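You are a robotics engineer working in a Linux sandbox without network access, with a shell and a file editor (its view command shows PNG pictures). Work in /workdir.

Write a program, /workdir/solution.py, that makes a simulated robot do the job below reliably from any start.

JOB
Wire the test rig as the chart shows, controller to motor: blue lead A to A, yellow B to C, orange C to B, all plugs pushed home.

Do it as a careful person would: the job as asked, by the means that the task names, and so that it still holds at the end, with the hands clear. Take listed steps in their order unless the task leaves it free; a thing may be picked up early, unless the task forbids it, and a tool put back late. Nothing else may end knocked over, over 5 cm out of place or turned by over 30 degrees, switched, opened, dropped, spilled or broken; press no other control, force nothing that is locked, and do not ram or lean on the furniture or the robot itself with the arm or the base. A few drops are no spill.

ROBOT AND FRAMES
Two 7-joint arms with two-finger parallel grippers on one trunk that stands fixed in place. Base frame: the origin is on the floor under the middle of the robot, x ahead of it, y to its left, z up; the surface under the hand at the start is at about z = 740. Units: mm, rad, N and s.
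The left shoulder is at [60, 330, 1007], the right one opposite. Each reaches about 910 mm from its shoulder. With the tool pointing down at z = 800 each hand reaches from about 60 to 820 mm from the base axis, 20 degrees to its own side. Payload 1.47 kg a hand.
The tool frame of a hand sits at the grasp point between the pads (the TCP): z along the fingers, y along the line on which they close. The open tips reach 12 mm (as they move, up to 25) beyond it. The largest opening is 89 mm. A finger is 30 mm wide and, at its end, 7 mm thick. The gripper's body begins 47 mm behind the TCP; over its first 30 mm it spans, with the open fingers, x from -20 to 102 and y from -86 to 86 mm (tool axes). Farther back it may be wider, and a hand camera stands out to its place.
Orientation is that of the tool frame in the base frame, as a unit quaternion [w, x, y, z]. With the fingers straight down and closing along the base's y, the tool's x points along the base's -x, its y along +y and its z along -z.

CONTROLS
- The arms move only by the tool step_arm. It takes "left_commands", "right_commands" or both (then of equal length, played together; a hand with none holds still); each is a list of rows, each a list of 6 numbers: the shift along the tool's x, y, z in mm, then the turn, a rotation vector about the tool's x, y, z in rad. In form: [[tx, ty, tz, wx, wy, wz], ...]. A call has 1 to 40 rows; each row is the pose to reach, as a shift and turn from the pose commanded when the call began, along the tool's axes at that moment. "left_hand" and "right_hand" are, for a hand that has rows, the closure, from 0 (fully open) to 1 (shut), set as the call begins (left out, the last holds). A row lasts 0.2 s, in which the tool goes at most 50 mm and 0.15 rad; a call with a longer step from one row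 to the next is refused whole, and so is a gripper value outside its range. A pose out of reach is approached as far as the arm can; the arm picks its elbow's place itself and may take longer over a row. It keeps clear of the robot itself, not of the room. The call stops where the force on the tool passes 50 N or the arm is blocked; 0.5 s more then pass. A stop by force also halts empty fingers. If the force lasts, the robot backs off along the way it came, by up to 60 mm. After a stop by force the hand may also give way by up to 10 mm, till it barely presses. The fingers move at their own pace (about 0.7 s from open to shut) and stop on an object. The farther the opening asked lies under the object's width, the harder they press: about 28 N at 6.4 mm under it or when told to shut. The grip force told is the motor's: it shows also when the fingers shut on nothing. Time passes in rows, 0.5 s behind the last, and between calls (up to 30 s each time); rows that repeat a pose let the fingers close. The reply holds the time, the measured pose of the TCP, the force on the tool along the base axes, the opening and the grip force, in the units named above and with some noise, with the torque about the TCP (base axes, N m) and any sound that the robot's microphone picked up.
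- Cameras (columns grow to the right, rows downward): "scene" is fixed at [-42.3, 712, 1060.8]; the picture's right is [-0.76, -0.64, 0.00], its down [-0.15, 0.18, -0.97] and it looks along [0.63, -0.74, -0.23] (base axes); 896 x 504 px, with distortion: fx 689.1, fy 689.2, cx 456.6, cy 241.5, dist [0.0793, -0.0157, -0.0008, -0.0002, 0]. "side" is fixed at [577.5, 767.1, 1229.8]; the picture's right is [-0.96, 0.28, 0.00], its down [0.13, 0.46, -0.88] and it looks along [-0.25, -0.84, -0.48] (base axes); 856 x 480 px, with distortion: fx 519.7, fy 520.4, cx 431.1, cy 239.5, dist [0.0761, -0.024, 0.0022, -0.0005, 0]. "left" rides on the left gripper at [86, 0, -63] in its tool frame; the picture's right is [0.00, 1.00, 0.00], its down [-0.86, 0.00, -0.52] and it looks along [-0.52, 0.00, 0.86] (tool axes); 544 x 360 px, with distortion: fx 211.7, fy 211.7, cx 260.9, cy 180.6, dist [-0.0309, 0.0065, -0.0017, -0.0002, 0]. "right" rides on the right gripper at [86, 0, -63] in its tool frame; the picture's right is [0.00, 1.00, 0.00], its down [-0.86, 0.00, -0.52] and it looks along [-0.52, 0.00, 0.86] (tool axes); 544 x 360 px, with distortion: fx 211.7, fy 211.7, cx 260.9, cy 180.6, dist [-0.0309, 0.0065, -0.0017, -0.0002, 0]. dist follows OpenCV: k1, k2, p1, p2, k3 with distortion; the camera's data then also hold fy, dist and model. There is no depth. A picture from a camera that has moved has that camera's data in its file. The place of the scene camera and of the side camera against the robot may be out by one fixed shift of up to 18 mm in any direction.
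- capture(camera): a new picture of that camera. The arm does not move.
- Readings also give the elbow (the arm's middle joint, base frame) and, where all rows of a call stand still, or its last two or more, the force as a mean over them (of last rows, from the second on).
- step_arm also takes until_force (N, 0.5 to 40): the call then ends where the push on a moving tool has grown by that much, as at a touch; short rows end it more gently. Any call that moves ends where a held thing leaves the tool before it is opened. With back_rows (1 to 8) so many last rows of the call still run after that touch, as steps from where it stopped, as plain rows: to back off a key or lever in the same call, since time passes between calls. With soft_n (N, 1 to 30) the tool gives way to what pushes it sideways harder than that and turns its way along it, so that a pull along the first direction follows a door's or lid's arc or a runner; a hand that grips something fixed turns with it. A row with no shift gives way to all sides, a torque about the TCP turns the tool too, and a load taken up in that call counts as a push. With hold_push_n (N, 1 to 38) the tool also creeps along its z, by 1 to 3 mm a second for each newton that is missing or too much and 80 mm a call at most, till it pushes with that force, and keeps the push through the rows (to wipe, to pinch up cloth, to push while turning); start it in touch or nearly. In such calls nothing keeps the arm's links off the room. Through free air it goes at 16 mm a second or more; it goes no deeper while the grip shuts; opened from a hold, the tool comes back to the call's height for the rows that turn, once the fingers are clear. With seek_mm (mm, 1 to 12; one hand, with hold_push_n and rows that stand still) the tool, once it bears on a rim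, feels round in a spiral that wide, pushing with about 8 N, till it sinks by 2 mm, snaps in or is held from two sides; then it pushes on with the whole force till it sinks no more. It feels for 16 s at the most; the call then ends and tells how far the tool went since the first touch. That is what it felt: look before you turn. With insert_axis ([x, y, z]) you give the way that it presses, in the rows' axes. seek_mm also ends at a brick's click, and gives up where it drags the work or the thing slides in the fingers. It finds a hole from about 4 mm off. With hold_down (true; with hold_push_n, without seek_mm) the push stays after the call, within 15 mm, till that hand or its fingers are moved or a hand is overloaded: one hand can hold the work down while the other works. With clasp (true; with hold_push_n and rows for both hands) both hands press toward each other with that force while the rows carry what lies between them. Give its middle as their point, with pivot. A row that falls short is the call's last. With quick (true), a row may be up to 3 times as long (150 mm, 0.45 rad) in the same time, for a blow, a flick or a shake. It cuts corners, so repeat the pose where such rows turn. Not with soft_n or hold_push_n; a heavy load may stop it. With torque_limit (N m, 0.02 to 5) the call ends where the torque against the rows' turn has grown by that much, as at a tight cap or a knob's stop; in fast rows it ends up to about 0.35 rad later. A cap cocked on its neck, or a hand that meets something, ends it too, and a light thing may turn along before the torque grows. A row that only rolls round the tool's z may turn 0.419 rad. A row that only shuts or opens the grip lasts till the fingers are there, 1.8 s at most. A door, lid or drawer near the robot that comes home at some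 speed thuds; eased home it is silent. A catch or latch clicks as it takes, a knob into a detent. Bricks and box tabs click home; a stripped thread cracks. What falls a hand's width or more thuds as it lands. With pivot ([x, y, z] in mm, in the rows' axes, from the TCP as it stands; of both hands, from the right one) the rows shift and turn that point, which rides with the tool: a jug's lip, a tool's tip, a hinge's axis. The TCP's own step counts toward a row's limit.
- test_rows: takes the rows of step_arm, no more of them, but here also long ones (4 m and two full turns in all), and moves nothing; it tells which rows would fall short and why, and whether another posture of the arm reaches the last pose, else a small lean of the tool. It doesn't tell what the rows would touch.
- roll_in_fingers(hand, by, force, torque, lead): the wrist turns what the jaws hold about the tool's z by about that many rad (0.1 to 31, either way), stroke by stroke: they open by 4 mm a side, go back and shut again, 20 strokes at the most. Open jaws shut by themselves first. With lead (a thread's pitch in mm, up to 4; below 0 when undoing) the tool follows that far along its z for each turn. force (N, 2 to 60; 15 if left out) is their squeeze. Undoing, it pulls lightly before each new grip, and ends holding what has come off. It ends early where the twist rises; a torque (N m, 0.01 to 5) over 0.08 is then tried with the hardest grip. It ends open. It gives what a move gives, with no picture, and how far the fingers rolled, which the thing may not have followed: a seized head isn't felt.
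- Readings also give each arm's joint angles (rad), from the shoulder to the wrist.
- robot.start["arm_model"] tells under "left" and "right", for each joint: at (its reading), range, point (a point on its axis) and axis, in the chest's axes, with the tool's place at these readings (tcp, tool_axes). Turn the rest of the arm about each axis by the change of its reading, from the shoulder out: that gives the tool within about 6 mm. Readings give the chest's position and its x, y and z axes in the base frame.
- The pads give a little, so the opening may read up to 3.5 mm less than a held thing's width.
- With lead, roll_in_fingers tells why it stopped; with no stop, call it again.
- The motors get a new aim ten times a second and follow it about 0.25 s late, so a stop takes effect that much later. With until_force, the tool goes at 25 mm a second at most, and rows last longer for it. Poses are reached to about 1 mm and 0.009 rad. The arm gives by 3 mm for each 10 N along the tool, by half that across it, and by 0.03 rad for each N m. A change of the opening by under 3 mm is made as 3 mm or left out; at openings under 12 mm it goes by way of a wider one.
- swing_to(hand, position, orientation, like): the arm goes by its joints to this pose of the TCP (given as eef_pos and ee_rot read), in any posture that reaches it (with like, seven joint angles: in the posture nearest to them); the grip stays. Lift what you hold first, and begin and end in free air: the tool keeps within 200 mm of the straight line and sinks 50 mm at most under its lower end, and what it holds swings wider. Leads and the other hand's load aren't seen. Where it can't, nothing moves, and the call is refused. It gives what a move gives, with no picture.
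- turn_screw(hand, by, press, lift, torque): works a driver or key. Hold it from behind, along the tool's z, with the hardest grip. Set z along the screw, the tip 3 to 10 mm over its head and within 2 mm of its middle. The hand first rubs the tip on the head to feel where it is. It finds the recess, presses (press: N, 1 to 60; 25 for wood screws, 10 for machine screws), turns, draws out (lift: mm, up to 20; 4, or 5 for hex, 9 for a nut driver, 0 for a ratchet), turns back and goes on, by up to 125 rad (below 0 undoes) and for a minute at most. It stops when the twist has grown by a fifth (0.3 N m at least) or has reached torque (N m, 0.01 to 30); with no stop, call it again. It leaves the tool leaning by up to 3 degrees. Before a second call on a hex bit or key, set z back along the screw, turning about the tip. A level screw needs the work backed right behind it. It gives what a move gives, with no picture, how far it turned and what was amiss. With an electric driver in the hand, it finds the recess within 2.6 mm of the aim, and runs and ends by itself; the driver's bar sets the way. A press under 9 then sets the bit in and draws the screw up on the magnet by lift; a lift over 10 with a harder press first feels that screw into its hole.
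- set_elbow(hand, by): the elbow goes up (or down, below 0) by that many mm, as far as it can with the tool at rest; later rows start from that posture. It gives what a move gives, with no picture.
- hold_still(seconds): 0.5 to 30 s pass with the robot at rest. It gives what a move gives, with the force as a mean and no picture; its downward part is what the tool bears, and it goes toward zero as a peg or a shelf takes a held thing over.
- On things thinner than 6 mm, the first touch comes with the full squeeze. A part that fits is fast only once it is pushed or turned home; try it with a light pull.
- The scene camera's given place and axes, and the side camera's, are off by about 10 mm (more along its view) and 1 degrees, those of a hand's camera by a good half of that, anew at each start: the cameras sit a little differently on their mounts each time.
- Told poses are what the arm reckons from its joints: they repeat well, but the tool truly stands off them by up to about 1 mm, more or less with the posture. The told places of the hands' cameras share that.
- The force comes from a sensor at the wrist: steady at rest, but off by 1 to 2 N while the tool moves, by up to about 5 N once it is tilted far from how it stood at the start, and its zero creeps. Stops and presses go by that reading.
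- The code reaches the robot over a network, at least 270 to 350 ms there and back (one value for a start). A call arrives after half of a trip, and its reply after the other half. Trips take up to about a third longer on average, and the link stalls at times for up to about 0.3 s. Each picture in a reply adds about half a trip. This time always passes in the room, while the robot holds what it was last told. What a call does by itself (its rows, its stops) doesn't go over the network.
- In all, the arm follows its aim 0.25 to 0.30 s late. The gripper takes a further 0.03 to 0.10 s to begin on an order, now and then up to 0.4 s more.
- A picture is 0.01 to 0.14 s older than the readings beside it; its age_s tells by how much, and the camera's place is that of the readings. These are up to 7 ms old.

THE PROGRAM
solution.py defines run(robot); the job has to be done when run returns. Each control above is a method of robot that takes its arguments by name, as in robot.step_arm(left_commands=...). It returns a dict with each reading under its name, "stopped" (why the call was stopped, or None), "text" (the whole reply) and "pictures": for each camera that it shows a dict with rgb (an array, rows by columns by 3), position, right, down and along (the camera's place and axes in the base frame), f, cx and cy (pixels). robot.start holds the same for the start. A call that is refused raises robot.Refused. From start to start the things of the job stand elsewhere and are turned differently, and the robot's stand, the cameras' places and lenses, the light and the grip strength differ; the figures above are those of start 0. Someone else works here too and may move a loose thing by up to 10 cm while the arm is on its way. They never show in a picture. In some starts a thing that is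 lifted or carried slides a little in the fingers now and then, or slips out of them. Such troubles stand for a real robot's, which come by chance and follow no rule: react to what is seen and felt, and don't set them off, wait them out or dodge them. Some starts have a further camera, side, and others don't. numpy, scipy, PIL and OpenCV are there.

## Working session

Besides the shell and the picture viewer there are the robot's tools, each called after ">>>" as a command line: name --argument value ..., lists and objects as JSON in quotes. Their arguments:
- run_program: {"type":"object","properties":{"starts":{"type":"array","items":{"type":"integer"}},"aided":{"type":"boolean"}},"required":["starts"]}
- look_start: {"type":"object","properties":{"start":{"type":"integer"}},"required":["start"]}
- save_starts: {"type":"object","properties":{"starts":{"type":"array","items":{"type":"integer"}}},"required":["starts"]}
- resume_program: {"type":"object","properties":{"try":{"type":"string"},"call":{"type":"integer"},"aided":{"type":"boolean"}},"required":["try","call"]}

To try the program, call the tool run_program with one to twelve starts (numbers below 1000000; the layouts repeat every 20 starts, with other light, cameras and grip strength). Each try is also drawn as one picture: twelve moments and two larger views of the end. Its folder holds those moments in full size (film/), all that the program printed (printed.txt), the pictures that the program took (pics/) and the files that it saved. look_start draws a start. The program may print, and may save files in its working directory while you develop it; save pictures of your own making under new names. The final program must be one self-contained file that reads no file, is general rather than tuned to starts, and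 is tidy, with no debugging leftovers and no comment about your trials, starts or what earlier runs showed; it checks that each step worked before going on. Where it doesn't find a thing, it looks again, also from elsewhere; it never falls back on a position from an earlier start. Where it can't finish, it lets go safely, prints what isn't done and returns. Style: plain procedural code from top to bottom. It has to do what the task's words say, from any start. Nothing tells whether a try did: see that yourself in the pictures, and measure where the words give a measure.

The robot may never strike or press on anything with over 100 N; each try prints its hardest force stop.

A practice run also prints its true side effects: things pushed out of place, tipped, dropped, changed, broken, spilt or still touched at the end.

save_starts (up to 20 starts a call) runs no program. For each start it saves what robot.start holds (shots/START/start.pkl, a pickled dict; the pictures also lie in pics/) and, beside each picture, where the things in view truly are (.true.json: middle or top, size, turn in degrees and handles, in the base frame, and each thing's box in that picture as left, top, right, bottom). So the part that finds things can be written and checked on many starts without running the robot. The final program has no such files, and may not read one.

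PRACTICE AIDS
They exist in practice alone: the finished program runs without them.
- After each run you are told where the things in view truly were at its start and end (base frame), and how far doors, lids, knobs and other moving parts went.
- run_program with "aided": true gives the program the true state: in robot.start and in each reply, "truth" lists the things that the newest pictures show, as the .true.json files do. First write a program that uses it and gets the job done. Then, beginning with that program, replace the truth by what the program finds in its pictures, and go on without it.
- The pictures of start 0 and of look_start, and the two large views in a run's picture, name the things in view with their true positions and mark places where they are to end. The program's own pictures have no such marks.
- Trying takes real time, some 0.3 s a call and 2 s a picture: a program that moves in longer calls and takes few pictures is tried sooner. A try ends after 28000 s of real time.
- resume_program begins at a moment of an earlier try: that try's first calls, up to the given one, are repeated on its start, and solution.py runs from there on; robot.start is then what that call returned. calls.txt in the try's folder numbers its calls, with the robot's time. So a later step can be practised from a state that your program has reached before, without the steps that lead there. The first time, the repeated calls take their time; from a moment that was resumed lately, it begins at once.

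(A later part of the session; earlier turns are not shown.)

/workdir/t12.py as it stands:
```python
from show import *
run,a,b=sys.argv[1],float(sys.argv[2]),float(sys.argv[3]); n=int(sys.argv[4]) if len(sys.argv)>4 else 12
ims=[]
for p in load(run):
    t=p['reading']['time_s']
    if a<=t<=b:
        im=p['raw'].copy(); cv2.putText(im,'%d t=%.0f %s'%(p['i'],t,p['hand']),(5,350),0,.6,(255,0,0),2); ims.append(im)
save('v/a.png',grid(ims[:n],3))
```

>>> run_program --starts '[15,38,22,5,17,78,34,55]' --aided true

```text
start 15: the program ran to its end; ended at 820 s after 407 calls; force stops 1, the hardest at 50 N; side effects: none; picture: runs/018_start15/film.png
truly, at the start (base frame, mm): blue phase lead middle [436.0, 281.0, 750.0]; blue bullet plug middle [527.0, 308.0, 753.0], turned -87.0 degrees; blue bullet plug middle [529.0, 264.0, 753.0], turned -87.0 degrees; yellow phase lead middle [431.0, 371.0, 750.0]; yellow bullet plug middle [522.0, 398.0, 753.0], turned -87.0 degrees; yellow bullet plug middle [524.0, 354.0, 753.0], turned -87.0 degrees; orange phase lead middle [430.0, -340.0, 750.0]; orange bullet plug middle [524.0, -329.0, 753.0], turned -97.0 degrees; orange bullet plug middle [519.0, -373.0, 753.0], turned -97.0 degrees; first lead board middle [458.0, 327.0, 743.0], turned -87.0 degrees; motor test rig middle [516.0, -18.0, 774.0], turned -91.0 degrees; second lead board middle [455.0, -343.0, 743.0], turned -97.0 degrees; wiring chart middle [742.0, -17.0, 873.0], turned -106.0 degrees
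truly, at the end (base frame, mm): blue phase lead middle [390.0, 0.0, 764.0]; blue bullet plug middle [462.0, -65.0, 776.0], turned -89.0 degrees; blue bullet plug middle [455.0, 78.0, 776.0], turned -85.0 degrees; yellow phase lead middle [388.0, -35.0, 764.0]; yellow bullet plug middle [465.0, -120.0, 776.0], turned -90.0 degrees; yellow bullet plug middle [456.0, 50.0, 776.0], turned -86.0 degrees; orange phase lead middle [381.0, -42.0, 774.0]; orange bullet plug middle [464.0, -93.0, 776.0], turned -89.0 degrees; orange bullet plug middle [458.0, 22.0, 776.0], turned -86.0 degrees; second lead board middle [455.0, -343.0, 743.0], turned -97.0 degrees; first lead board middle [458.0, 327.0, 743.0], turned -87.0 degrees; motor test rig middle [525.0, -18.0, 774.0], turned -87.0 degrees
All six plugs are home.
calls 407 min right elbow y -342.0 max left elbow y 343.0
231.0 AGAIN 4.16 | 368.6 AGAIN 4.28 | 514.9 AGAIN 4.41 | 743.4 AGAIN 5.63

start 38: the program ran to its end; ended at 659 s after 318 calls; force stops 0; side effects: none; picture: runs/018_start38/film.png
truly, at the start (base frame, mm): blue phase lead middle [428.0, 248.0, 750.0]; blue bullet plug middle [522.0, 253.0, 753.0], turned -101.0 degrees; blue bullet plug middle [514.0, 210.0, 753.0], turned -100.0 degrees; yellow phase lead middle [444.0, 337.0, 750.0]; yellow bullet plug middle [539.0, 341.0, 753.0], turned -101.0 degrees; yellow bullet plug middle [531.0, 298.0, 753.0], turned -100.0 degrees; orange phase lead middle [441.0, -350.0, 750.0]; orange bullet plug middle [518.0, -295.0, 753.0], turned -68.0 degrees; orange bullet plug middle [534.0, -336.0, 753.0], turned -68.0 degrees; first lead board middle [460.0, 288.0, 743.0], turned -101.0 degrees; motor test rig middle [507.0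, 13.0, 774.0], turned -101.0 degrees; second lead board middle [463.0, -341.0, 743.0], turned -68.0 degrees; wiring chart middle [744.0, 12.0, 873.0], turned -98.0 degrees
truly, at the end (base frame, mm): blue phase lead middle [380.0, 64.0, 760.0]; blue bullet plug middle [435.0, -18.0, 776.0], turned -102.0 degrees; blue bullet plug middle [462.0, 122.0, 776.0], turned -99.0 degrees; yellow phase lead middle [374.0, 23.0, 768.0]; yellow bullet plug middle [425.0, -73.0, 776.0], turned -103.0 degrees; yellow bullet plug middle [457.0, 95.0, 776.0], turned -99.0 degrees; orange phase lead middle [362.0, 24.0, 773.0]; orange bullet plug middle [430.0, -46.0, 776.0], turned -102.0 degrees; orange bullet plug middle [452.0, 68.0, 776.0], turned -100.0 degrees; second lead board middle [463.0, -341.0, 743.0], turned -68.0 degrees; first lead board middle [460.0, 288.0, 743.0], turned -101.0 degrees; motor test rig middle [507.0, 13.0, 774.0], turned -101.0 degrees
All six plugs are home.
calls 318 min right elbow y -353.0 max left elbow y 338.1
577.5 AGAIN 4.56

start 22: the program ran to its end; ended at 817 s after 416 calls; force stops 0; side effects: none; picture: runs/018_start22/film.png
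truly, at the start (base frame, mm): blue phase lead middle [479.0, 233.0, 750.0]; blue bullet plug middle [549.0, 298.0, 753.0], turned -61.0 degrees; blue bullet plug middle [570.0, 259.0, 753.0], turned -60.0 degrees; yellow phase lead middle [435.0, 312.0, 750.0]; yellow bullet plug middle [504.0, 376.0, 753.0], turned -61.0 degrees; yellow bullet plug middle [526.0, 338.0, 753.0], turned -60.0 degrees; orange phase lead middle [488.0, -347.0, 750.0]; orange bullet plug middle [576.0, -313.0, 753.0], turned -82.0 degrees; orange bullet plug middle [583.0, -357.0, 753.0], turned -82.0 degrees; first lead board middle [478.0, 284.0, 743.0], turned -61.0 degrees; motor test rig middle [562.0, -30.0, 774.0], turned -94.0 degrees; second lead board middle [513.0, -344.0, 743.0], turned -82.0 degrees
truly, at the end (base frame, mm): blue phase lead middle [434.0, 2.0, 760.0]; blue bullet plug middle [501.0, -71.0, 776.0], turned -94.0 degrees; blue bullet plug middle [507.0, 71.0, 776.0], turned -90.0 degrees; yellow phase lead middle [433.0, -39.0, 768.0]; yellow bullet plug middle [498.0, -127.0, 776.0], turned -95.0 degrees; yellow bullet plug middle [506.0, 43.0, 776.0], turned -91.0 degrees; orange phase lead middle [422.0, -41.0, 774.0]; orange bullet plug middle [500.0, -100.0, 776.0], turned -94.0 degrees; orange bullet plug middle [505.0, 16.0, 776.0], turned -91.0 degrees; first lead board middle [478.0, 284.0, 743.0], turned -61.0 degrees; second lead board middle [513.0, -344.0, 743.0], turned -82.0 degrees; motor test rig middle [567.0, -31.0, 774.0], turned -92.0 degrees
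All six plugs are home.
calls 416 min right elbow y -335.8 max left elbow y 332.1
233.3 AGAIN 3.75 | 458.7 AGAIN 4.21 | 601.7 AGAIN 4.66 | 738.8 AGAIN 4.74

start 5: the program ran to its end; ended at 698 s after 349 calls; force stops 0; side effects: none; picture: runs/018_start5/film.png
truly, at the start (base frame, mm): blue phase lead middle [475.0, 294.0, 750.0]; blue bullet plug middle [557.0, 340.0, 753.0], turned -74.0 degrees; blue bullet plug middle [569.0, 298.0, 753.0], turned -74.0 degrees; yellow phase lead middle [450.0, 381.0, 750.0]; yellow bullet plug middle [532.0, 427.0, 753.0], turned -74.0 degrees; yellow bullet plug middle [544.0, 384.0, 753.0], turned -74.0 degrees; orange phase lead middle [457.0, -304.0, 750.0]; orange bullet plug middle [551.0, -313.0, 753.0], turned -109.0 degrees; orange bullet plug middle [537.0, -355.0, 753.0], turned -109.0 degrees; motor test rig middle [569.0, 41.0, 774.0], turned -87.0 degrees; second lead board middle [480.0, -312.0, 743.0], turned -109.0 degrees; first lead board middle [486.0, 344.0, 743.0], turned -74.0 degrees; wiring chart middle [780.0, 44.0, 873.0], turned -85.0 degrees
truly, at the end (base frame, mm): blue phase lead middle [437.0, 56.0, 760.0]; blue bullet plug middle [513.0, -8.0, 776.0], turned -87.0 degrees; blue bullet plug middle [500.0, 134.0, 776.0], turned -83.0 degrees; yellow phase lead middle [442.0, 15.0, 767.0]; yellow bullet plug middle [518.0, -64.0, 776.0], turned -87.0 degrees; yellow bullet plug middle [503.0, 106.0, 776.0], turned -83.0 degrees; orange phase lead middle [432.0, 12.0, 773.0]; orange bullet plug middle [516.0, -36.0, 776.0], turned -86.0 degrees; orange bullet plug middle [506.0, 79.0, 776.0], turned -84.0 degrees; first lead board middle [486.0, 344.0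, 743.0], turned -74.0 degrees; second lead board middle [480.0, -312.0, 743.0], turned -109.0 degrees; motor test rig middle [574.0, 41.0, 774.0], turned -85.0 degrees
All six plugs are home.
calls 349 min right elbow y -328.1 max left elbow y 345.1
228.7 AGAIN 3.55 | 617.8 AGAIN 4.59

start 17: the program ran to its end; ended at 912 s after 446 calls; force stops 0; side effects: none; picture: runs/018_start17/film.png
truly, at the start (base frame, mm): blue phase lead middle [407.0, 262.0, 750.0]; blue bullet plug middle [497.0, 292.0, 753.0], turned -85.0 degrees; blue bullet plug middle [500.0, 248.0, 753.0], turned -85.0 degrees; yellow phase lead middle [399.0, 352.0, 750.0]; yellow bullet plug middle [489.0, 382.0, 753.0], turned -85.0 degrees; yellow bullet plug middle [493.0, 338.0, 753.0], turned -85.0 degrees; orange phase lead middle [416.0, -334.0, 750.0]; orange bullet plug middle [510.0, -325.0, 753.0], turned -98.0 degrees; orange bullet plug middle [504.0, -368.0, 753.0], turned -98.0 degrees; first lead board middle [428.0, 309.0, 743.0], turned -85.0 degrees; motor test rig middle [515.0, -15.0, 774.0], turned -95.0 degrees; second lead board middle [440.0, -337.0, 743.0], turned -98.0 degrees; wiring chart middle [719.0, 5.0, 873.0], turned -97.0 degrees
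truly, at the end (base frame, mm): blue phase lead middle [385.0, 21.0, 760.0]; blue bullet plug middle [449.0, -54.0, 776.0], turned -96.0 degrees; blue bullet plug middle [459.0, 88.0, 776.0], turned -92.0 degrees; yellow phase lead middle [382.0, -20.0, 768.0]; yellow bullet plug middle [445.0, -110.0, 776.0], turned -96.0 degrees; yellow bullet plug middle [457.0, 61.0, 776.0], turned -92.0 degrees; orange phase lead middle [372.0, -21.0, 774.0]; orange bullet plug middle [447.0, -82.0, 776.0], turned -95.0 degrees; orange bullet plug middle [456.0, 33.0, 776.0], turned -94.0 degrees; first lead board middle [427.0, 312.0, 743.0], turned -86.0 degrees; second lead board middle [440.0, -337.0, 743.0], turned -98.0 degrees; motor test rig middle [517.0, -15.0, 774.0], turned -94.0 degrees
All six plugs are home.
calls 446 min right elbow y -350.0 max left elbow y 338.0
168.8 MISSED | 201.5 MISSED | 234.0 MISSED | 270.1 MISSED | 305.3 MISSED | 341.1 MISSED | 519.2 AGAIN 4.15 | 749.3 AGAIN 4.4

start 78: the program ran to its end; ended at 224 s after 58 calls; force stops 0; side effects: none; picture: runs/018_start78/film.png
truly, at the start (base frame, mm): blue phase lead middle [428.0, 248.0, 750.0]; blue bullet plug middle [522.0, 253.0, 753.0], turned -101.0 degrees; blue bullet plug middle [514.0, 210.0, 753.0], turned -100.0 degrees; yellow phase lead middle [444.0, 337.0, 750.0]; yellow bullet plug middle [539.0, 341.0, 753.0], turned -101.0 degrees; yellow bullet plug middle [531.0, 298.0, 753.0], turned -100.0 degrees; orange phase lead middle [441.0, -350.0, 750.0]; orange bullet plug middle [518.0, -295.0, 753.0], turned -68.0 degrees; orange bullet plug middle [534.0, -336.0, 753.0], turned -68.0 degrees; first lead board middle [460.0, 288.0, 743.0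], turned -101.0 degrees; motor test rig middle [507.0, 13.0, 774.0], turned -101.0 degrees; second lead board middle [463.0, -341.0, 743.0], turned -68.0 degrees; wiring chart middle [744.0, 12.0, 873.0], turned -98.0 degrees
truly, at the end (base frame, mm): blue phase lead middle [428.0, 248.0, 750.0]; blue bullet plug middle [522.0, 253.0, 753.0], turned -101.0 degrees; blue bullet plug middle [514.0, 210.0, 753.0], turned -100.0 degrees; yellow phase lead middle [444.0, 337.0, 750.0]; yellow bullet plug middle [539.0, 341.0, 753.0], turned -101.0 degrees; yellow bullet plug middle [531.0, 298.0, 753.0], turned -100.0 degrees; orange phase lead middle [441.0, -350.0, 750.0]; orange bullet plug middle [518.0, -295.0, 753.0], turned -68.0 degrees; orange bullet plug middle [534.0, -336.0, 753.0], turned -68.0 degrees; second lead board middle [463.0, -341.0, 743.0], turned -68.0 degrees; first lead board middle [460.0, 288.0, 743.0], turned -101.0 degrees; motor test rig middle [507.0, 13.0, 774.0], turned -101.0 degrees; wing nut middle [473.0, 371.0, 545.0], turned -90.0 degrees
The rig was not found.
Not done: blue lead in controller A, blue lead in motor A, yellow lead in controller B, yellow lead in motor C, orange lead in controller C, orange lead in motor B
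calls 58 min right elbow y -323.2 max left elbow y 320.0

start 34: the program ran to its end; ended at 911 s after 466 calls; force stops 0; side effects: none; picture: runs/018_start34/film.png
truly, at the start (base frame, mm): blue phase lead middle [414.0, 207.0, 750.0]; blue bullet plug middle [508.0, 200.0, 753.0], turned -108.0 degrees; blue bullet plug middle [495.0, 158.0, 753.0], turned -108.0 degrees; yellow phase lead middle [441.0, 293.0, 750.0]; yellow bullet plug middle [536.0, 286.0, 753.0], turned -108.0 degrees; yellow bullet plug middle [522.0, 244.0, 753.0], turned -108.0 degrees; orange phase lead middle [454.0, -379.0, 750.0]; orange bullet plug middle [548.0, -371.0, 753.0], turned -98.0 degrees; orange bullet plug middle [542.0, -414.0, 753.0], turned -98.0 degrees; first lead board middle [451.0, 243.0, 743.0], turned -108.0 degrees; second lead board middle [478.0, -383.0, 743.0], turned -98.0 degrees; motor test rig middle [533.0, -65.0, 774.0], turned -90.0 degrees; wiring chart middle [712.0, -49.0, 873.0], turned -93.0 degrees
truly, at the end (base frame, mm): blue phase lead middle [401.0, -42.0, 764.0]; blue bullet plug middle [471.0, -109.0, 776.0], turned -91.0 degrees; blue bullet plug middle [469.0, 33.0, 776.0], turned -87.0 degrees; yellow phase lead middle [397.0, -76.0, 764.0]; yellow bullet plug middle [471.0, -165.0, 776.0], turned -92.0 degrees; yellow bullet plug middle [469.0, 6.0, 776.0], turned -88.0 degrees; orange phase lead middle [390.0, -85.0, 774.0]; orange bullet plug middle [471.0, -137.0, 776.0], turned -90.0 degrees; orange bullet plug middle [470.0, -22.0, 776.0], turned -88.0 degrees; second lead board middle [478.0, -383.0, 743.0], turned -98.0 degrees; first lead board middle [451.0, 243.0, 743.0], turned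 -108.0 degrees; motor test rig middle [535.0, -65.0, 774.0], turned -89.0 degrees
All six plugs are home.
calls 466 min right elbow y -347.0 max left elbow y 327.1
142.4 AGAIN 4.59 | 275.6 AGAIN 3.58 | 401.7 AGAIN 5.14 | 539.6 AGAIN 4.73 | 682.8 AGAIN 4.08 | 814.9 SEEK 4.16 | 831.6 AGAIN 5.43

start 55: the program ran to its end; ended at 715 s after 355 calls; force stops 0; side effects: none; picture: runs/018_start55/film.png
truly, at the start (base frame, mm): blue phase lead middle [436.0, 281.0, 750.0]; blue bullet plug middle [527.0, 308.0, 753.0], turned -87.0 degrees; blue bullet plug middle [529.0, 264.0, 753.0], turned -87.0 degrees; yellow phase lead middle [431.0, 371.0, 750.0]; yellow bullet plug middle [522.0, 398.0, 753.0], turned -87.0 degrees; yellow bullet plug middle [524.0, 354.0, 753.0], turned -87.0 degrees; orange phase lead middle [430.0, -340.0, 750.0]; orange bullet plug middle [524.0, -329.0, 753.0], turned -97.0 degrees; orange bullet plug middle [519.0, -373.0, 753.0], turned -97.0 degrees; motor test rig middle [516.0, -18.0, 774.0], turned -91.0 degrees; first lead board middle [458.0, 327.0, 743.0], turned -87.0 degrees; wiring chart middle [742.0, -17.0, 873.0], turned -106.0 degrees; second lead board middle [455.0, -343.0, 743.0], turned -97.0 degrees
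truly, at the end (base frame, mm): blue phase lead middle [384.0, 11.0, 764.0]; blue bullet plug middle [451.0, -60.0, 776.0], turned -94.0 degrees; blue bullet plug middle [455.0, 83.0, 776.0], turned -89.0 degrees; yellow phase lead middle [379.0, -24.0, 764.0]; yellow bullet plug middle [450.0, -116.0, 776.0], turned -94.0 degrees; yellow bullet plug middle [455.0, 55.0, 776.0], turned -90.0 degrees; orange phase lead middle [372.0, -32.0, 774.0]; orange bullet plug middle [451.0, -88.0, 776.0], turned -93.0 degrees; orange bullet plug middle [454.0, 27.0, 776.0], turned -91.0 degrees; second lead board middle [455.0, -343.0, 743.0], turned -97.0 degrees; first lead board middle [458.0, 327.0, 743.0], turned -87.0 degrees; motor test rig middle [517.0, -18.0, 774.0], turned -92.0 degrees
All six plugs are home.
calls 355 min right elbow y -347.9 max left elbow y 341.0
146.7 AGAIN 3.87 | 618.8 AGAIN 6.49 | 635.2 AGAIN 6.47
```

```bash
cd /workdir; cut -c1-250 runs/018_start78/notes.txt | head -60; python t12.py 018_start78 0 300 12
```

```text
   0.0 search 0.9 [453.34  18.26 782.   -12.  ]
  16.8 search 0.78 [449.76  30.27 782.   -12.  ]
  26.0 search 0.93 [446.81  20.67 776.   -10.25]
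  37.8 search 0.92 [467.97  30.79 776.   -10.31]
  48.9 search 0.92 [449.75  30.3  776.   -10.32]
  60.0 cal right [6, 5, 5] [450.45  32.97 776.01 -10.71] [-2.74 -2.78  1.8   0.1  -0.08  0.44] 0.11
  62.7 search 0.94 [451.44  32.78 776.   -10.71]
  70.4 search 0.97 [451.76  32.83 776.   -10.75]
  79.4 search 0.96 [446.88  20.09 776.   -10.3 ]
  91.6 search 0.93 [467.93  30.79 776.   -10.29]
 102.2 search 0.94 [449.69  30.41 776.   -10.3 ]
 113.5 cal right [6, 5, 5] [448.17  30.61 776.01 -10.65] [ 0.29 -1.19  2.68  0.06 -0.16  0.37] 0.09
 116.1 search 0.94 [449.16  30.43 776.   -10.65]
 124.2 search 0.95 [449.24  30.76 776.   -10.7 ]
 133.4 search 0.94 [447.47  20.1  776.   -10.29]
 145.6 search 0.94 [468.02  30.92 776.   -10.3 ]
 156.5 search 0.94 [449.68  30.54 776.   -10.3 ]
 168.0 cal right [6, 5, 5] [447.63  30.11 776.01 -10.61] [ 0.67 -1.19  2.84 -0.08 -0.06  0.37] 0.08
 170.9 search 0.95 [448.61  29.93 776.   -10.61]
 177.8 search 0.96 [448.36  29.85 776.   -10.65]
 185.8 search 0.93 [446.78  20.25 776.   -10.29]
 197.7 search 0.93 [468.14  30.87 776.   -10.29]
 208.3 search 0.92 [449.85  31.25 776.   -10.31]
 219.0 cal right [6, 5, 5] [451.4   32.39 776.01 -10.68] [-2.04 -4.01  1.21 -0.09 -0.13  0.39] 0.12
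```

View /workdir/v/a.png

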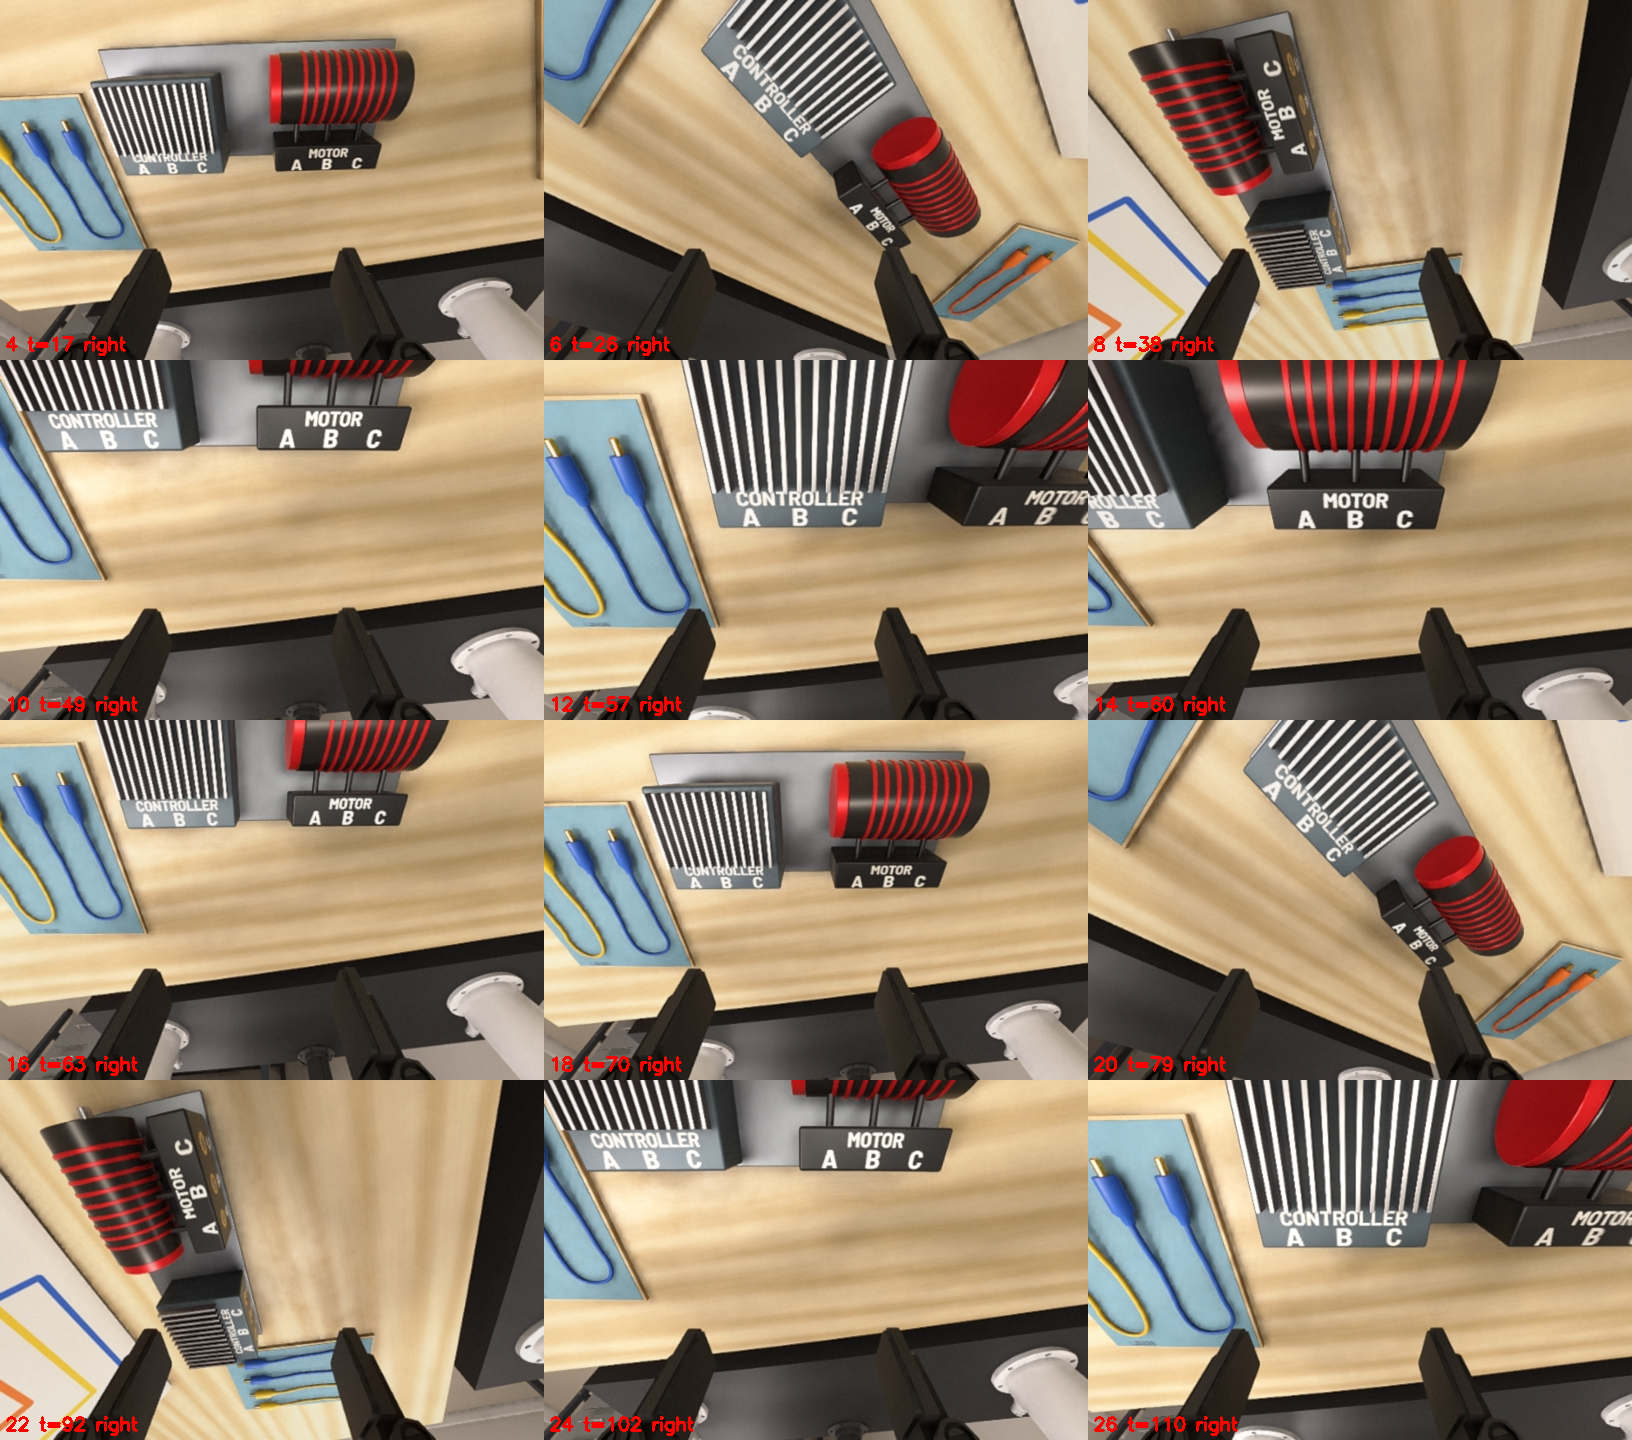

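```bash
cd /workdir; grep -h " cal " runs/01[0-8]*/notes.txt | sed 's/\] \[/]|[/g' | awk -F'|' '{print $1, $3}' | cut -c8-130 | sort -u | head -90
```

```text
cal left [6, 5, 6, 6, 5, 5] [-1.45 -1.49 -2.38 -0.29 -0.21  0.26] 0.13
cal left [6, 5, 6, 6, 5, 6] [ -6.45   2.86 -12.1   -0.     0.39   0.01] 0.17
cal left [6, 5, 6, 6, 5, 6] [ -6.55   2.54 -12.15  -0.09   0.41   0.09] 0.17
cal left [6, 5, 6, 6, 5, 6] [-3.68  1.42 -7.76 -0.33 -0.27  0.04] 0.12
cal left [6, 6, 5, 6, 4, 5] [-0.79  1.56 16.69  0.02 -0.19 -0.35] 0.22
cal left [6, 6, 5, 6, 5, 6] [ 2.28  2.42 -5.91 -0.05 -0.39 -0.16] 0.17
cal left [6, 6, 6, 6, 4, 5] [ 0.39  3.5  15.12  0.12 -0.02 -0.68] 0.18
cal left [6, 6, 6, 6, 4, 5] [ 0.52  1.91  7.47 -0.37 -0.38 -0.18] 0.21
cal left [6, 6, 6, 6, 4, 5] [ 0.6   3.31 15.05  0.07 -0.05 -0.66] 0.12
cal left [6, 6, 6, 6, 4, 5] [ 0.69  3.82 15.18  0.22 -0.1  -0.69] 0.16
cal left [6, 6, 6, 6, 4, 5] [ 2.96 -3.68  5.52 -0.69 -0.28 -0.49] 0.19
cal left [6, 6, 6, 6, 4, 5] [ 4.39  1.87  1.6  -0.55  0.1   0.13] 0.13
cal left [6, 6, 6, 6, 4, 5] [ 5.39  1.34 11.57  0.08  0.13 -0.54] 0.23
cal left [6, 6, 6, 6, 4, 5] [ 5.41  1.33 11.48  0.04  0.14 -0.55] 0.25
cal left [6, 6, 6, 6, 4, 5] [-2.32  1.42  7.68 -0.19  0.57  0.28] 0.2
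cal left [6, 6, 6, 6, 5, 5] [ 1.07 -6.22  3.85 -0.09  0.48 -0.08] 0.23
cal left [6, 6, 6, 6, 5, 5] [ 1.18 -1.12  2.67  0.01 -0.76  0.35] 0.2
cal left [6, 6, 6, 6, 5, 5] [ 2.56 -3.69  2.42 -0.21  0.25  0.24] 0.22
cal left [6, 6, 6, 6, 5, 5] [ 3.25  2.46  2.1  -0.07 -0.55  0.18] 0.17
cal left [6, 6, 6, 6, 5, 5] [-0.29 -3.59  2.72  0.13 -0.51  0.05] 0.2
cal left [6, 6, 6, 6, 5, 5] [-1.95  3.28  0.31 -0.11  0.37  0.42] 0.13
cal left [6, 6, 6, 6, 5, 5] [-1.96 -0.54  1.89 -0.12  0.05 -0.32] 0.15
cal left [6, 6, 6, 6, 5, 5] [-1.99  3.27  0.36 -0.11  0.37  0.44] 0.12
cal left [6, 6, 6, 6, 5, 5] [-2.02  3.52  0.23  0.01  0.37  0.47] 0.14
cal left [6, 6, 6, 6, 5, 5] [-2.86 -2.22  0.27 -0.24  0.06 -0.1 ] 0.12
cal left [6, 6, 6, 6, 5, 5] [-3.8   0.42  4.86 -0.41 -0.25 -0.43] 0.11
cal left [6, 6, 6, 6, 5, 5] [-3.8  -7.82  1.45 -0.36 -0.65  0.03] 0.2
cal left [6, 6, 6, 6, 5, 6] [ 2.05  1.24 -5.69 -0.36  0.28 -0.33] 0.09
cal left [6, 6, 6, 6, 5, 6] [ 3.88  0.01 -1.56 -0.33 -0.17 -0.45] 0.14
cal left [6, 6, 6, 6, 5, 6] [ 3.9  -0.32 -1.56 -0.43 -0.15 -0.52] 0.17
cal left [6, 6, 6, 6, 5, 6] [-1.17 -0.19 -3.47  0.02  1.08 -0.58] 0.16
cal left [6, 6, 6, 6, 5, 6] [-1.26  0.92 -5.7  -0.08  0.23 -0.41] 0.21
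cal right [6, 5, 5] [ 0.29 -1.19  2.68  0.06 -0.16  0.37] 0.09
cal right [6, 5, 5] [ 0.67 -1.19  2.84 -0.08 -0.06  0.37] 0.08
cal right [6, 5, 5] [-2.04 -4.01  1.21 -0.09 -0.13  0.39] 0.12
cal right [6, 5, 5] [-2.74 -2.78  1.8   0.1  -0.08  0.44] 0.11
cal right [6, 6, 3, 4, 5, 5] [-8.17 -2.1   7.8  -0.34  0.24  0.01] 0.14
cal right [6, 6, 4, 4, 5, 5] [-8.06 -2.31  7.68 -0.42  0.19  0.05] 0.18
cal right [6, 6, 5, 6, 4, 4] [-0.58  0.01 19.54 -0.44 -0.55  0.39] 0.19
cal right [6, 6, 5, 6, 5, 5] [-8.06 -2.29  7.74 -0.4   0.19  0.02] 0.14
cal right [6, 6, 6, 6, 4, 4] [-0.55 -0.02 19.63 -0.44 -0.57  0.36] 0.16
cal right [6, 6, 6, 6, 5, 4] [ 3.35  1.38 11.43 -0.35  0.05  0.36] 0.14
cal right [6, 6, 6, 6, 5, 4] [ 4.38  2.18  8.24  0.08 -0.14  0.35] 0.25
cal right [6, 6, 6, 6, 5, 4] [ 4.71  0.6   8.88  0.22 -0.34  0.83] 0.14
cal right [6, 6, 6, 6, 5, 4] [ 4.76  0.74  8.79  0.3  -0.34  0.8 ] 0.12
cal right [6, 6, 6, 6, 5, 4] [-2.28 -2.16 10.54  0.3  -0.53 -0.02] 0.25
cal right [6, 6, 6, 6, 5, 4] [-4.71 -2.29 11.06 -0.57  0.16 -0.45] 0.18
cal right [6, 6, 6, 6, 5, 5] [ 0.17  1.8  -5.33 -0.3  -0.46 -0.34] 0.22
cal right [6, 6, 6, 6, 5, 5] [ 1.72  5.97  1.47 -0.01  0.29 -0.36] 0.17
cal right [6, 6, 6, 6, 5, 5] [ 2.28  0.25 -2.99 -0.27 -0.49  0.18] 0.13
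cal right [6, 6, 6, 6, 5, 5] [ 2.38  0.28 -2.98 -0.27 -0.51  0.19] 0.12
cal right [6, 6, 6, 6, 5, 5] [-0.    2.76  4.41 -0.43  0.02  0.13] 0.16
cal right [6, 6, 6, 6, 5, 5] [-1.08  4.48 -2.67 -0.32 -0.36  0.27] 0.14
cal right [6, 6, 6, 6, 5, 5] [-1.86 -1.47 -4.4   0.22 -0.49 -0.5 ] 0.13
cal right [6, 6, 6, 6, 5, 5] [-2.84 -0.42  1.13  0.65  0.13  0.41] 0.2
cal right [6, 6, 6, 6, 5, 5] [-4.71 -2.33  1.2   0.03  0.2   0.  ] 0.14
cal right [6, 6, 6, 6, 6, 5] [  0.16   1.62 -10.19  -0.07  -0.25  -0.25] 0.18
cal right [6, 6, 6, 6, 6, 5] [ -0.26   5.1  -12.    -0.27  -0.05  -0.44] 0.18
cal right [6, 6, 6, 6, 6, 5] [ -1.58  -0.54 -13.61  -0.13   0.64  -0.24] 0.18
cal right [6, 6, 6, 6, 6, 5] [ 0.08  2.22 -5.23 -0.17 -0.43 -0.36] 0.23
cal right [6, 6, 6, 6, 6, 5] [ 0.14  1.85 -5.38 -0.3  -0.45 -0.33] 0.17
cal right [6, 6, 6, 6, 6, 5] [ 0.78 -3.07 -2.49 -0.4   0.76 -0.39] 0.17
cal right [6, 6, 6, 6, 6, 5] [ 1.49 -4.18 -9.7  -0.41  0.56 -0.23] 0.16
cal right [6, 6, 6, 6, 6, 5] [ 1.72 -1.95 -9.65  0.23  0.48  0.22] 0.14
cal right [6, 6, 6, 6, 6, 5] [ 4.78 -5.   -2.73  0.14 -0.43  0.13] 0.16
cal right [6, 6, 6, 6, 6, 5] [ 5.19  2.9  -3.35 -0.25  0.06  0.55] 0.14
cal right [6, 6, 6, 6, 6, 5] [-1.12 -7.4  -6.89 -0.08 -0.19 -0.21] 0.09
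cal right [6, 6, 6, 6, 6, 5] [-2.53 -2.02 -6.85 -0.7   0.09 -0.58] 0.15
```

```bash
cd /workdir; grep -n "force\b\|passed\|50" runs/018_start15/notes.txt | grep -v "push \[\|hold\|held\|free\|table\|seat\|search\|hand " | cut -c1-300; python stats.py 018_start15 018_start55 018_start34 018_start22; grep -v "push \[" runs/018_start55/notes.txt | awk '$1>600 && $1<720' | cut -c1-200
```

```text
51:   [106 step_arm t=239.0] ['stopped in row 7 (left hand): the force on the tool passed its limit at 50 N (the readings are from after the stop); the commanded pose is now the measured one']
190:   [317 step_arm t=650.8] ['heard: snap']
018_start15
    80.9 == blue controller A left      | p3/0 peak 11 SNAP 9.2:9 9.5:11 9.5:17 9.5:4 seat 0.0
    156.9 == blue motor A left          | p3/0 R[-0.48 -2.18 -0.15] -0.23 peak 15 NOSNAP seat 4.2
    231.0 AGAIN 4.16                    | peak 19 SNAP 8.2:16 9.2:17 9.1:22 9.3:6 seat 0.1
    295.7 == yellow controller B left   | R[0.52 2.39 0.16] 0.15 p-1/0 peak 14 NOSNAP seat 4.3
    368.6 AGAIN 4.28                    | peak 21 SNAP 8.6:18 8.9:23 8.8:26 8.9:7 seat 0.1
    430.1 == yellow motor C left        | p2/0 R[ 3.67 -4. -0.15] 1.78 peak 14 NOSNAP seat 4.4
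    514.9 AGAIN 4.41                    | peak 20 SNAP 8.3:15 9.0:18 9.1:20 9.3:6 seat -0.0
    587.8 == orange motor B right       | p1/0 peak 13 SNAP 9.1:13 9.8:16 16.3:7 16.3:3 R[ 4.25 -1.87 -0.29] 1.8 seat -0.0
    669.1 == orange controller C right  | p-6/0 R[1.38 2.4 0.07] 0.27 peak 16 NOSNAP seat 5.6
    743.4 AGAIN 5.63                    | peak 12 SNAP 7.9:11 8.6:13 8.6:16 8.7:5 seat -0.1 R[-1.43 -2.66 0.03] -0.21
018_start55
    80.5 == blue controller A left      | p1/0 peak 16 NOSNAP seat 3.9
    146.7 AGAIN 3.87                    | peak 22 SNAP 10.2:20 10.3:23 12.0:24 13.4:4 R[1.17 0.23 0. ] -0.55 seat 0.1
    208.6 == blue motor A left          | p0/0 peak 12 SNAP 9.2:11 9.5:15 9.4:16 9.3:7 R[ 0.4 -1.4 -0.57] 0.01 seat 0.1
    295.8 == yellow controller B left   | R[-0.16 1.62 0.5 ] -0.06 p1/0 peak 11 SNAP 8.8:11 9.7:14 9.8:18 9.7:3 seat -0.1
    376.7 == yellow motor C left        | p-0/0 peak 9 SNAP 8.5:8 9.7:10 9.8:14 9.8:4 R[-0.07 -1.6 -0.27] 0.13 seat -0.1
    469.6 == orange motor B right       | p1/0 peak 10 SNAP 8.5:10 9.7:12 9.6:16 9.5:4 seat 0.1
    544.7 == orange controller C right  | p-5/0 peak 16 NOSNAP seat 6.5
    618.8 AGAIN 6.49                    | peak 0 NOSNAP seat 6.5
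    635.2 AGAIN 6.47                    | peak 20 SNAP 8.9:16 9.4:19 9.4:22 9.3:5 seat -0.2 R[ 0.01 -1.72 -0.66] 0.01
018_start34
    79.8 == blue controller A left      | p0/0 peak 15 NOSNAP seat 4.6
    142.4 AGAIN 4.59                    | peak 19 SNAP 8.9:16 9.8:19 9.9:21 9.8:5 seat -0.1
    201.9 == blue motor A left          | p1/0 R[ 1.78 -1.73 -0.08] -0.25 peak 15 NOSNAP seat 3.6
    275.6 AGAIN 3.58                    | peak 13 SNAP 8.9:12 9.0:16 9.0:17 8.9:5 seat 0.2
    334.1 == yellow controller B left   | R[-1.36 1.57 0.28] 0.23 p-0/0 peak 15 NOSNAP seat 5.1
    401.7 AGAIN 5.14                    | peak 20 SNAP 9.5:16 9.7:20 9.7:24 9.7:6 seat -0.1
    469.1 == yellow motor C right       | R[ 1.63 -1.68 -0.17] -0.45 p-0/0 peak 15 NOSNAP seat 4.7
    539.6 AGAIN 4.73                    | peak 26 SNAP 12.1:18 13.2:21 13.2:25 13.1:5 R[ 1.56 -0.33 0.11] 0.75 seat -0.1
    614.5 == orange motor B right       | p0/0 peak 15 NOSNAP seat 4.1
    682.8 AGAIN 4.08                    | peak 18 SNAP 10.1:12 10.4:16 10.4:21 10.3:2 seat -0.2
    740.9 == orange controller C right  | p-7/0 SEEK R[-1.29 1.47 0.24] 0.29 peak 16 NOSNAP seat 5.4
    831.6 AGAIN 5.43                    | peak 21 SNAP 8.8:18 8.8:21 8.9:22 9.0:9 seat -0.0 R[ 1.19 -1.64 -0.22] -0.28
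018_start22
    80.4 == blue controller A left      | p3/0 peak 11 SNAP 9.7:11 9.8:15 9.8:17 9.7:4 seat -0.1
    157.7 == blue motor A left          | p3/-1 R[0.17 2.27 0.15] 0.2 peak 17 NOSNAP seat 3.8
    233.3 AGAIN 3.75                    | peak 14 SNAP 8.2:13 9.7:15 9.7:17 9.7:6 seat 0.0
    293.2 == yellow controller B left   | R[-0.32 -2.29 0.09] -0.18 p2/0 peak 14 SNAP 9.0:11 9.4:14 9.4:18 10.8:1 R[ 1.45 0.47 -0.04] -0.32 seat -0.0
    372.4 == yellow motor C left        | p2/0 R[4.11 0.76 0.03] 2.08 peak 14 NOSNAP seat 4.2
    458.7 AGAIN 4.21                    | peak 21 SNAP 9.1:19 9.2:22 9.4:24 9.6:6 seat 0.1
    534.6 == orange motor B right       | p1/0 peak 16 NOSNAP seat 4.7
    601.7 AGAIN 4.66                    | peak 21 SNAP 9.4:18 9.4:20 9.5:24 9.5:7 seat -0.1
    663.6 == orange controller C right  | p-2/-1 R[-0.06 -2.52 -0.23] -0.01 peak 15 NOSNAP seat 4.7
    738.8 AGAIN 4.74                    | peak 17 SNAP 9.2:13 9.6:16 9.6:20 9.6:3 seat -0.1 R[-0.53 2.2 0.03] 0.14
 618.8 seat controller C [-6.49 -0.31 -0.05] match 0.71
 618.8 AGAIN 6.49
 626.9 held [ 15.61 -88.45  47.68] [-1.8 -1.2  7.6]
 635.2 seat controller C [-6.47 -0.37 -0.05] match 0.72
 635.2 AGAIN 6.47
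 644.4 hold [ 1.1  -0.58 -0.63] [-0.4  0.2  5.5]
 645.7 hold [ 1.1  -0.48 -0.63] [-2.1 -2.1 13.1]
 647.0 hold [ 0.9  -0.59 -0.63] [-1.7 -0.6 17.3]
 648.2 hold [ 0.8  -0.49 -0.63] [-1.7 -2.3 23.6]
 649.5 hold [ 0.7  -0.59 -0.53] [-0.8 -0.5 28.2]
 650.8 hold [ 0.6  -0.49 -0.53] [-0.4 -2.1 31.3]
 652.0 hold [ 0.5  -0.6  -0.53] [ 0.6 -0.1 32.2]
 681.1 held [ 13.5  -88.58  47.5 ] [-0.2  0.  31.8]
 692.1 seat controller C [0.16 0.05 0.05] match 0.7
 694.4 seat controller A [-0.17 -0.68 -0.54] match 0.73
 696.5 seat controller B [-0.02 -0.28  0.  ] match 0.69
 698.5 seat controller C [0.13 0.07 0.05] match 0.69
 706.4 rig 5 [ 0.01 -1.72 -0.66] 0.01 0.12
 706.4 seat motor A [ 0.    0.91 -0.46] match 0.7
 708.5 seat motor B [-0.07  0.71  0.03] match 0.62
 710.6 seat motor C [-0.06  1.12  0.02] match 0.6
```

```bash
cd /workdir; awk '$1>140 && $1<400' runs/018_start17/notes.txt | grep -v "push \[" | cut -c1-220; python t12.py 018_start17 150 380 12
```

```text
 152.1 seat controller A [-0.16  0.3  -0.36] match 0.74
 155.3 free blue [(1.62, array([-67., 209., -28.]))]
 155.3 == blue motor A left
 158.7 free blue [(1.74, array([-67., 209., -28.]))]
 163.7 table blue at [-67.65 208.56 -30.39] yaw 41.97 pitch 3.5 match 0.81 | TRUE off [-0.41 -0.07  0.35] -0.33 0
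 168.8 touch [-7.39  0.35 26.35] 
 168.8 MISSED
 180.4 rig 5 [-2.05 -0.75 -0.04] -0.13 0.07
 187.6 free blue [(1.62, array([-65., 209., -28.]))]
 187.6 == blue motor A left
 191.3 free blue [(1.75, array([-66., 209., -29.]))]
 196.2 table blue at [-65.93 209.37 -30.42] yaw 42.24 pitch 4.48 match 0.8 | TRUE off [-0.64 -0.13  0.42] -0.47 0
 201.5 touch [-7.32  0.2  26.42] 
 201.5 MISSED
 220.0 free blue [(1.6, array([-66., 209., -28.]))]
 220.0 == blue motor A left
 223.7 free blue [(1.73, array([-66., 210., -29.]))]
 228.7 table blue at [-65.85 209.49 -30.41] yaw 42.42 pitch 5.39 match 0.78 | TRUE off [-0.58 -0.07  0.31] -0.68 0
 234.0 touch [-7.47 -0.32 25.91] 
 234.0 MISSED
 252.8 free blue [(1.55, array([-66., 209., -29.]))]
 252.8 == blue motor A left
 256.4 free blue [(1.72, array([-65., 210., -28.]))]
 261.4 table blue at [-65.6  209.62 -29.89] yaw 42.11 pitch 5.12 match 0.77 | TRUE off [-0.85 -0.05 -0.29] -0.36 0
 266.9 touch [-7.79 -0.91 26.21] 
 270.1 MISSED
 288.2 free blue [(1.61, array([-65., 209., -28.]))]
 288.2 == blue motor A left
 291.7 free blue [(1.72, array([-65., 209., -28.]))]
 296.6 table blue at [-65.24 208.88 -30.27] yaw 42.64 pitch 5.04 match 0.82 | TRUE off [-0.53 -0.85  0.13] 0.1 0
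 301.8 touch [-7.33 -0.63 26.33] 
 305.3 MISSED
 323.4 free blue [(1.59, array([-65., 208., -29.]))]
 323.4 == blue motor A left
 327.1 free blue [(1.77, array([-65., 208., -29.]))]
 332.2 table blue at [-64.65 208.13 -30.9 ] yaw 42.84 pitch 5.62 match 0.81 | TRUE off [ 0.42 -0.39  0.68] -0.08 0
 337.6 touch [-7.27 -0.97 26.38] 
 341.1 MISSED
 359.2 free blue [(1.63, array([-64., 207., -29.]))]
 359.2 == blue motor A left
 363.0 free blue [(1.76, array([-63., 207., -29.]))]
 368.0 table blue at [-63.64 207.1  -29.92] yaw 42.91 pitch 4.81 match 0.8 | TRUE off [-0.44  0.22 -0.26] -0.15 0
 374.1 touch [-6.81 -0.76 18.94] 
 394.7 rig 5 [ 1.37  0.48 -0.06] -0.01 0.09
 398.4 hand left [  6.63   0.78 -20.95] pitch 0.4 match 0.79 gap 12.7 | TRUE [  7.4    0.28 -19.8 ] 0
```

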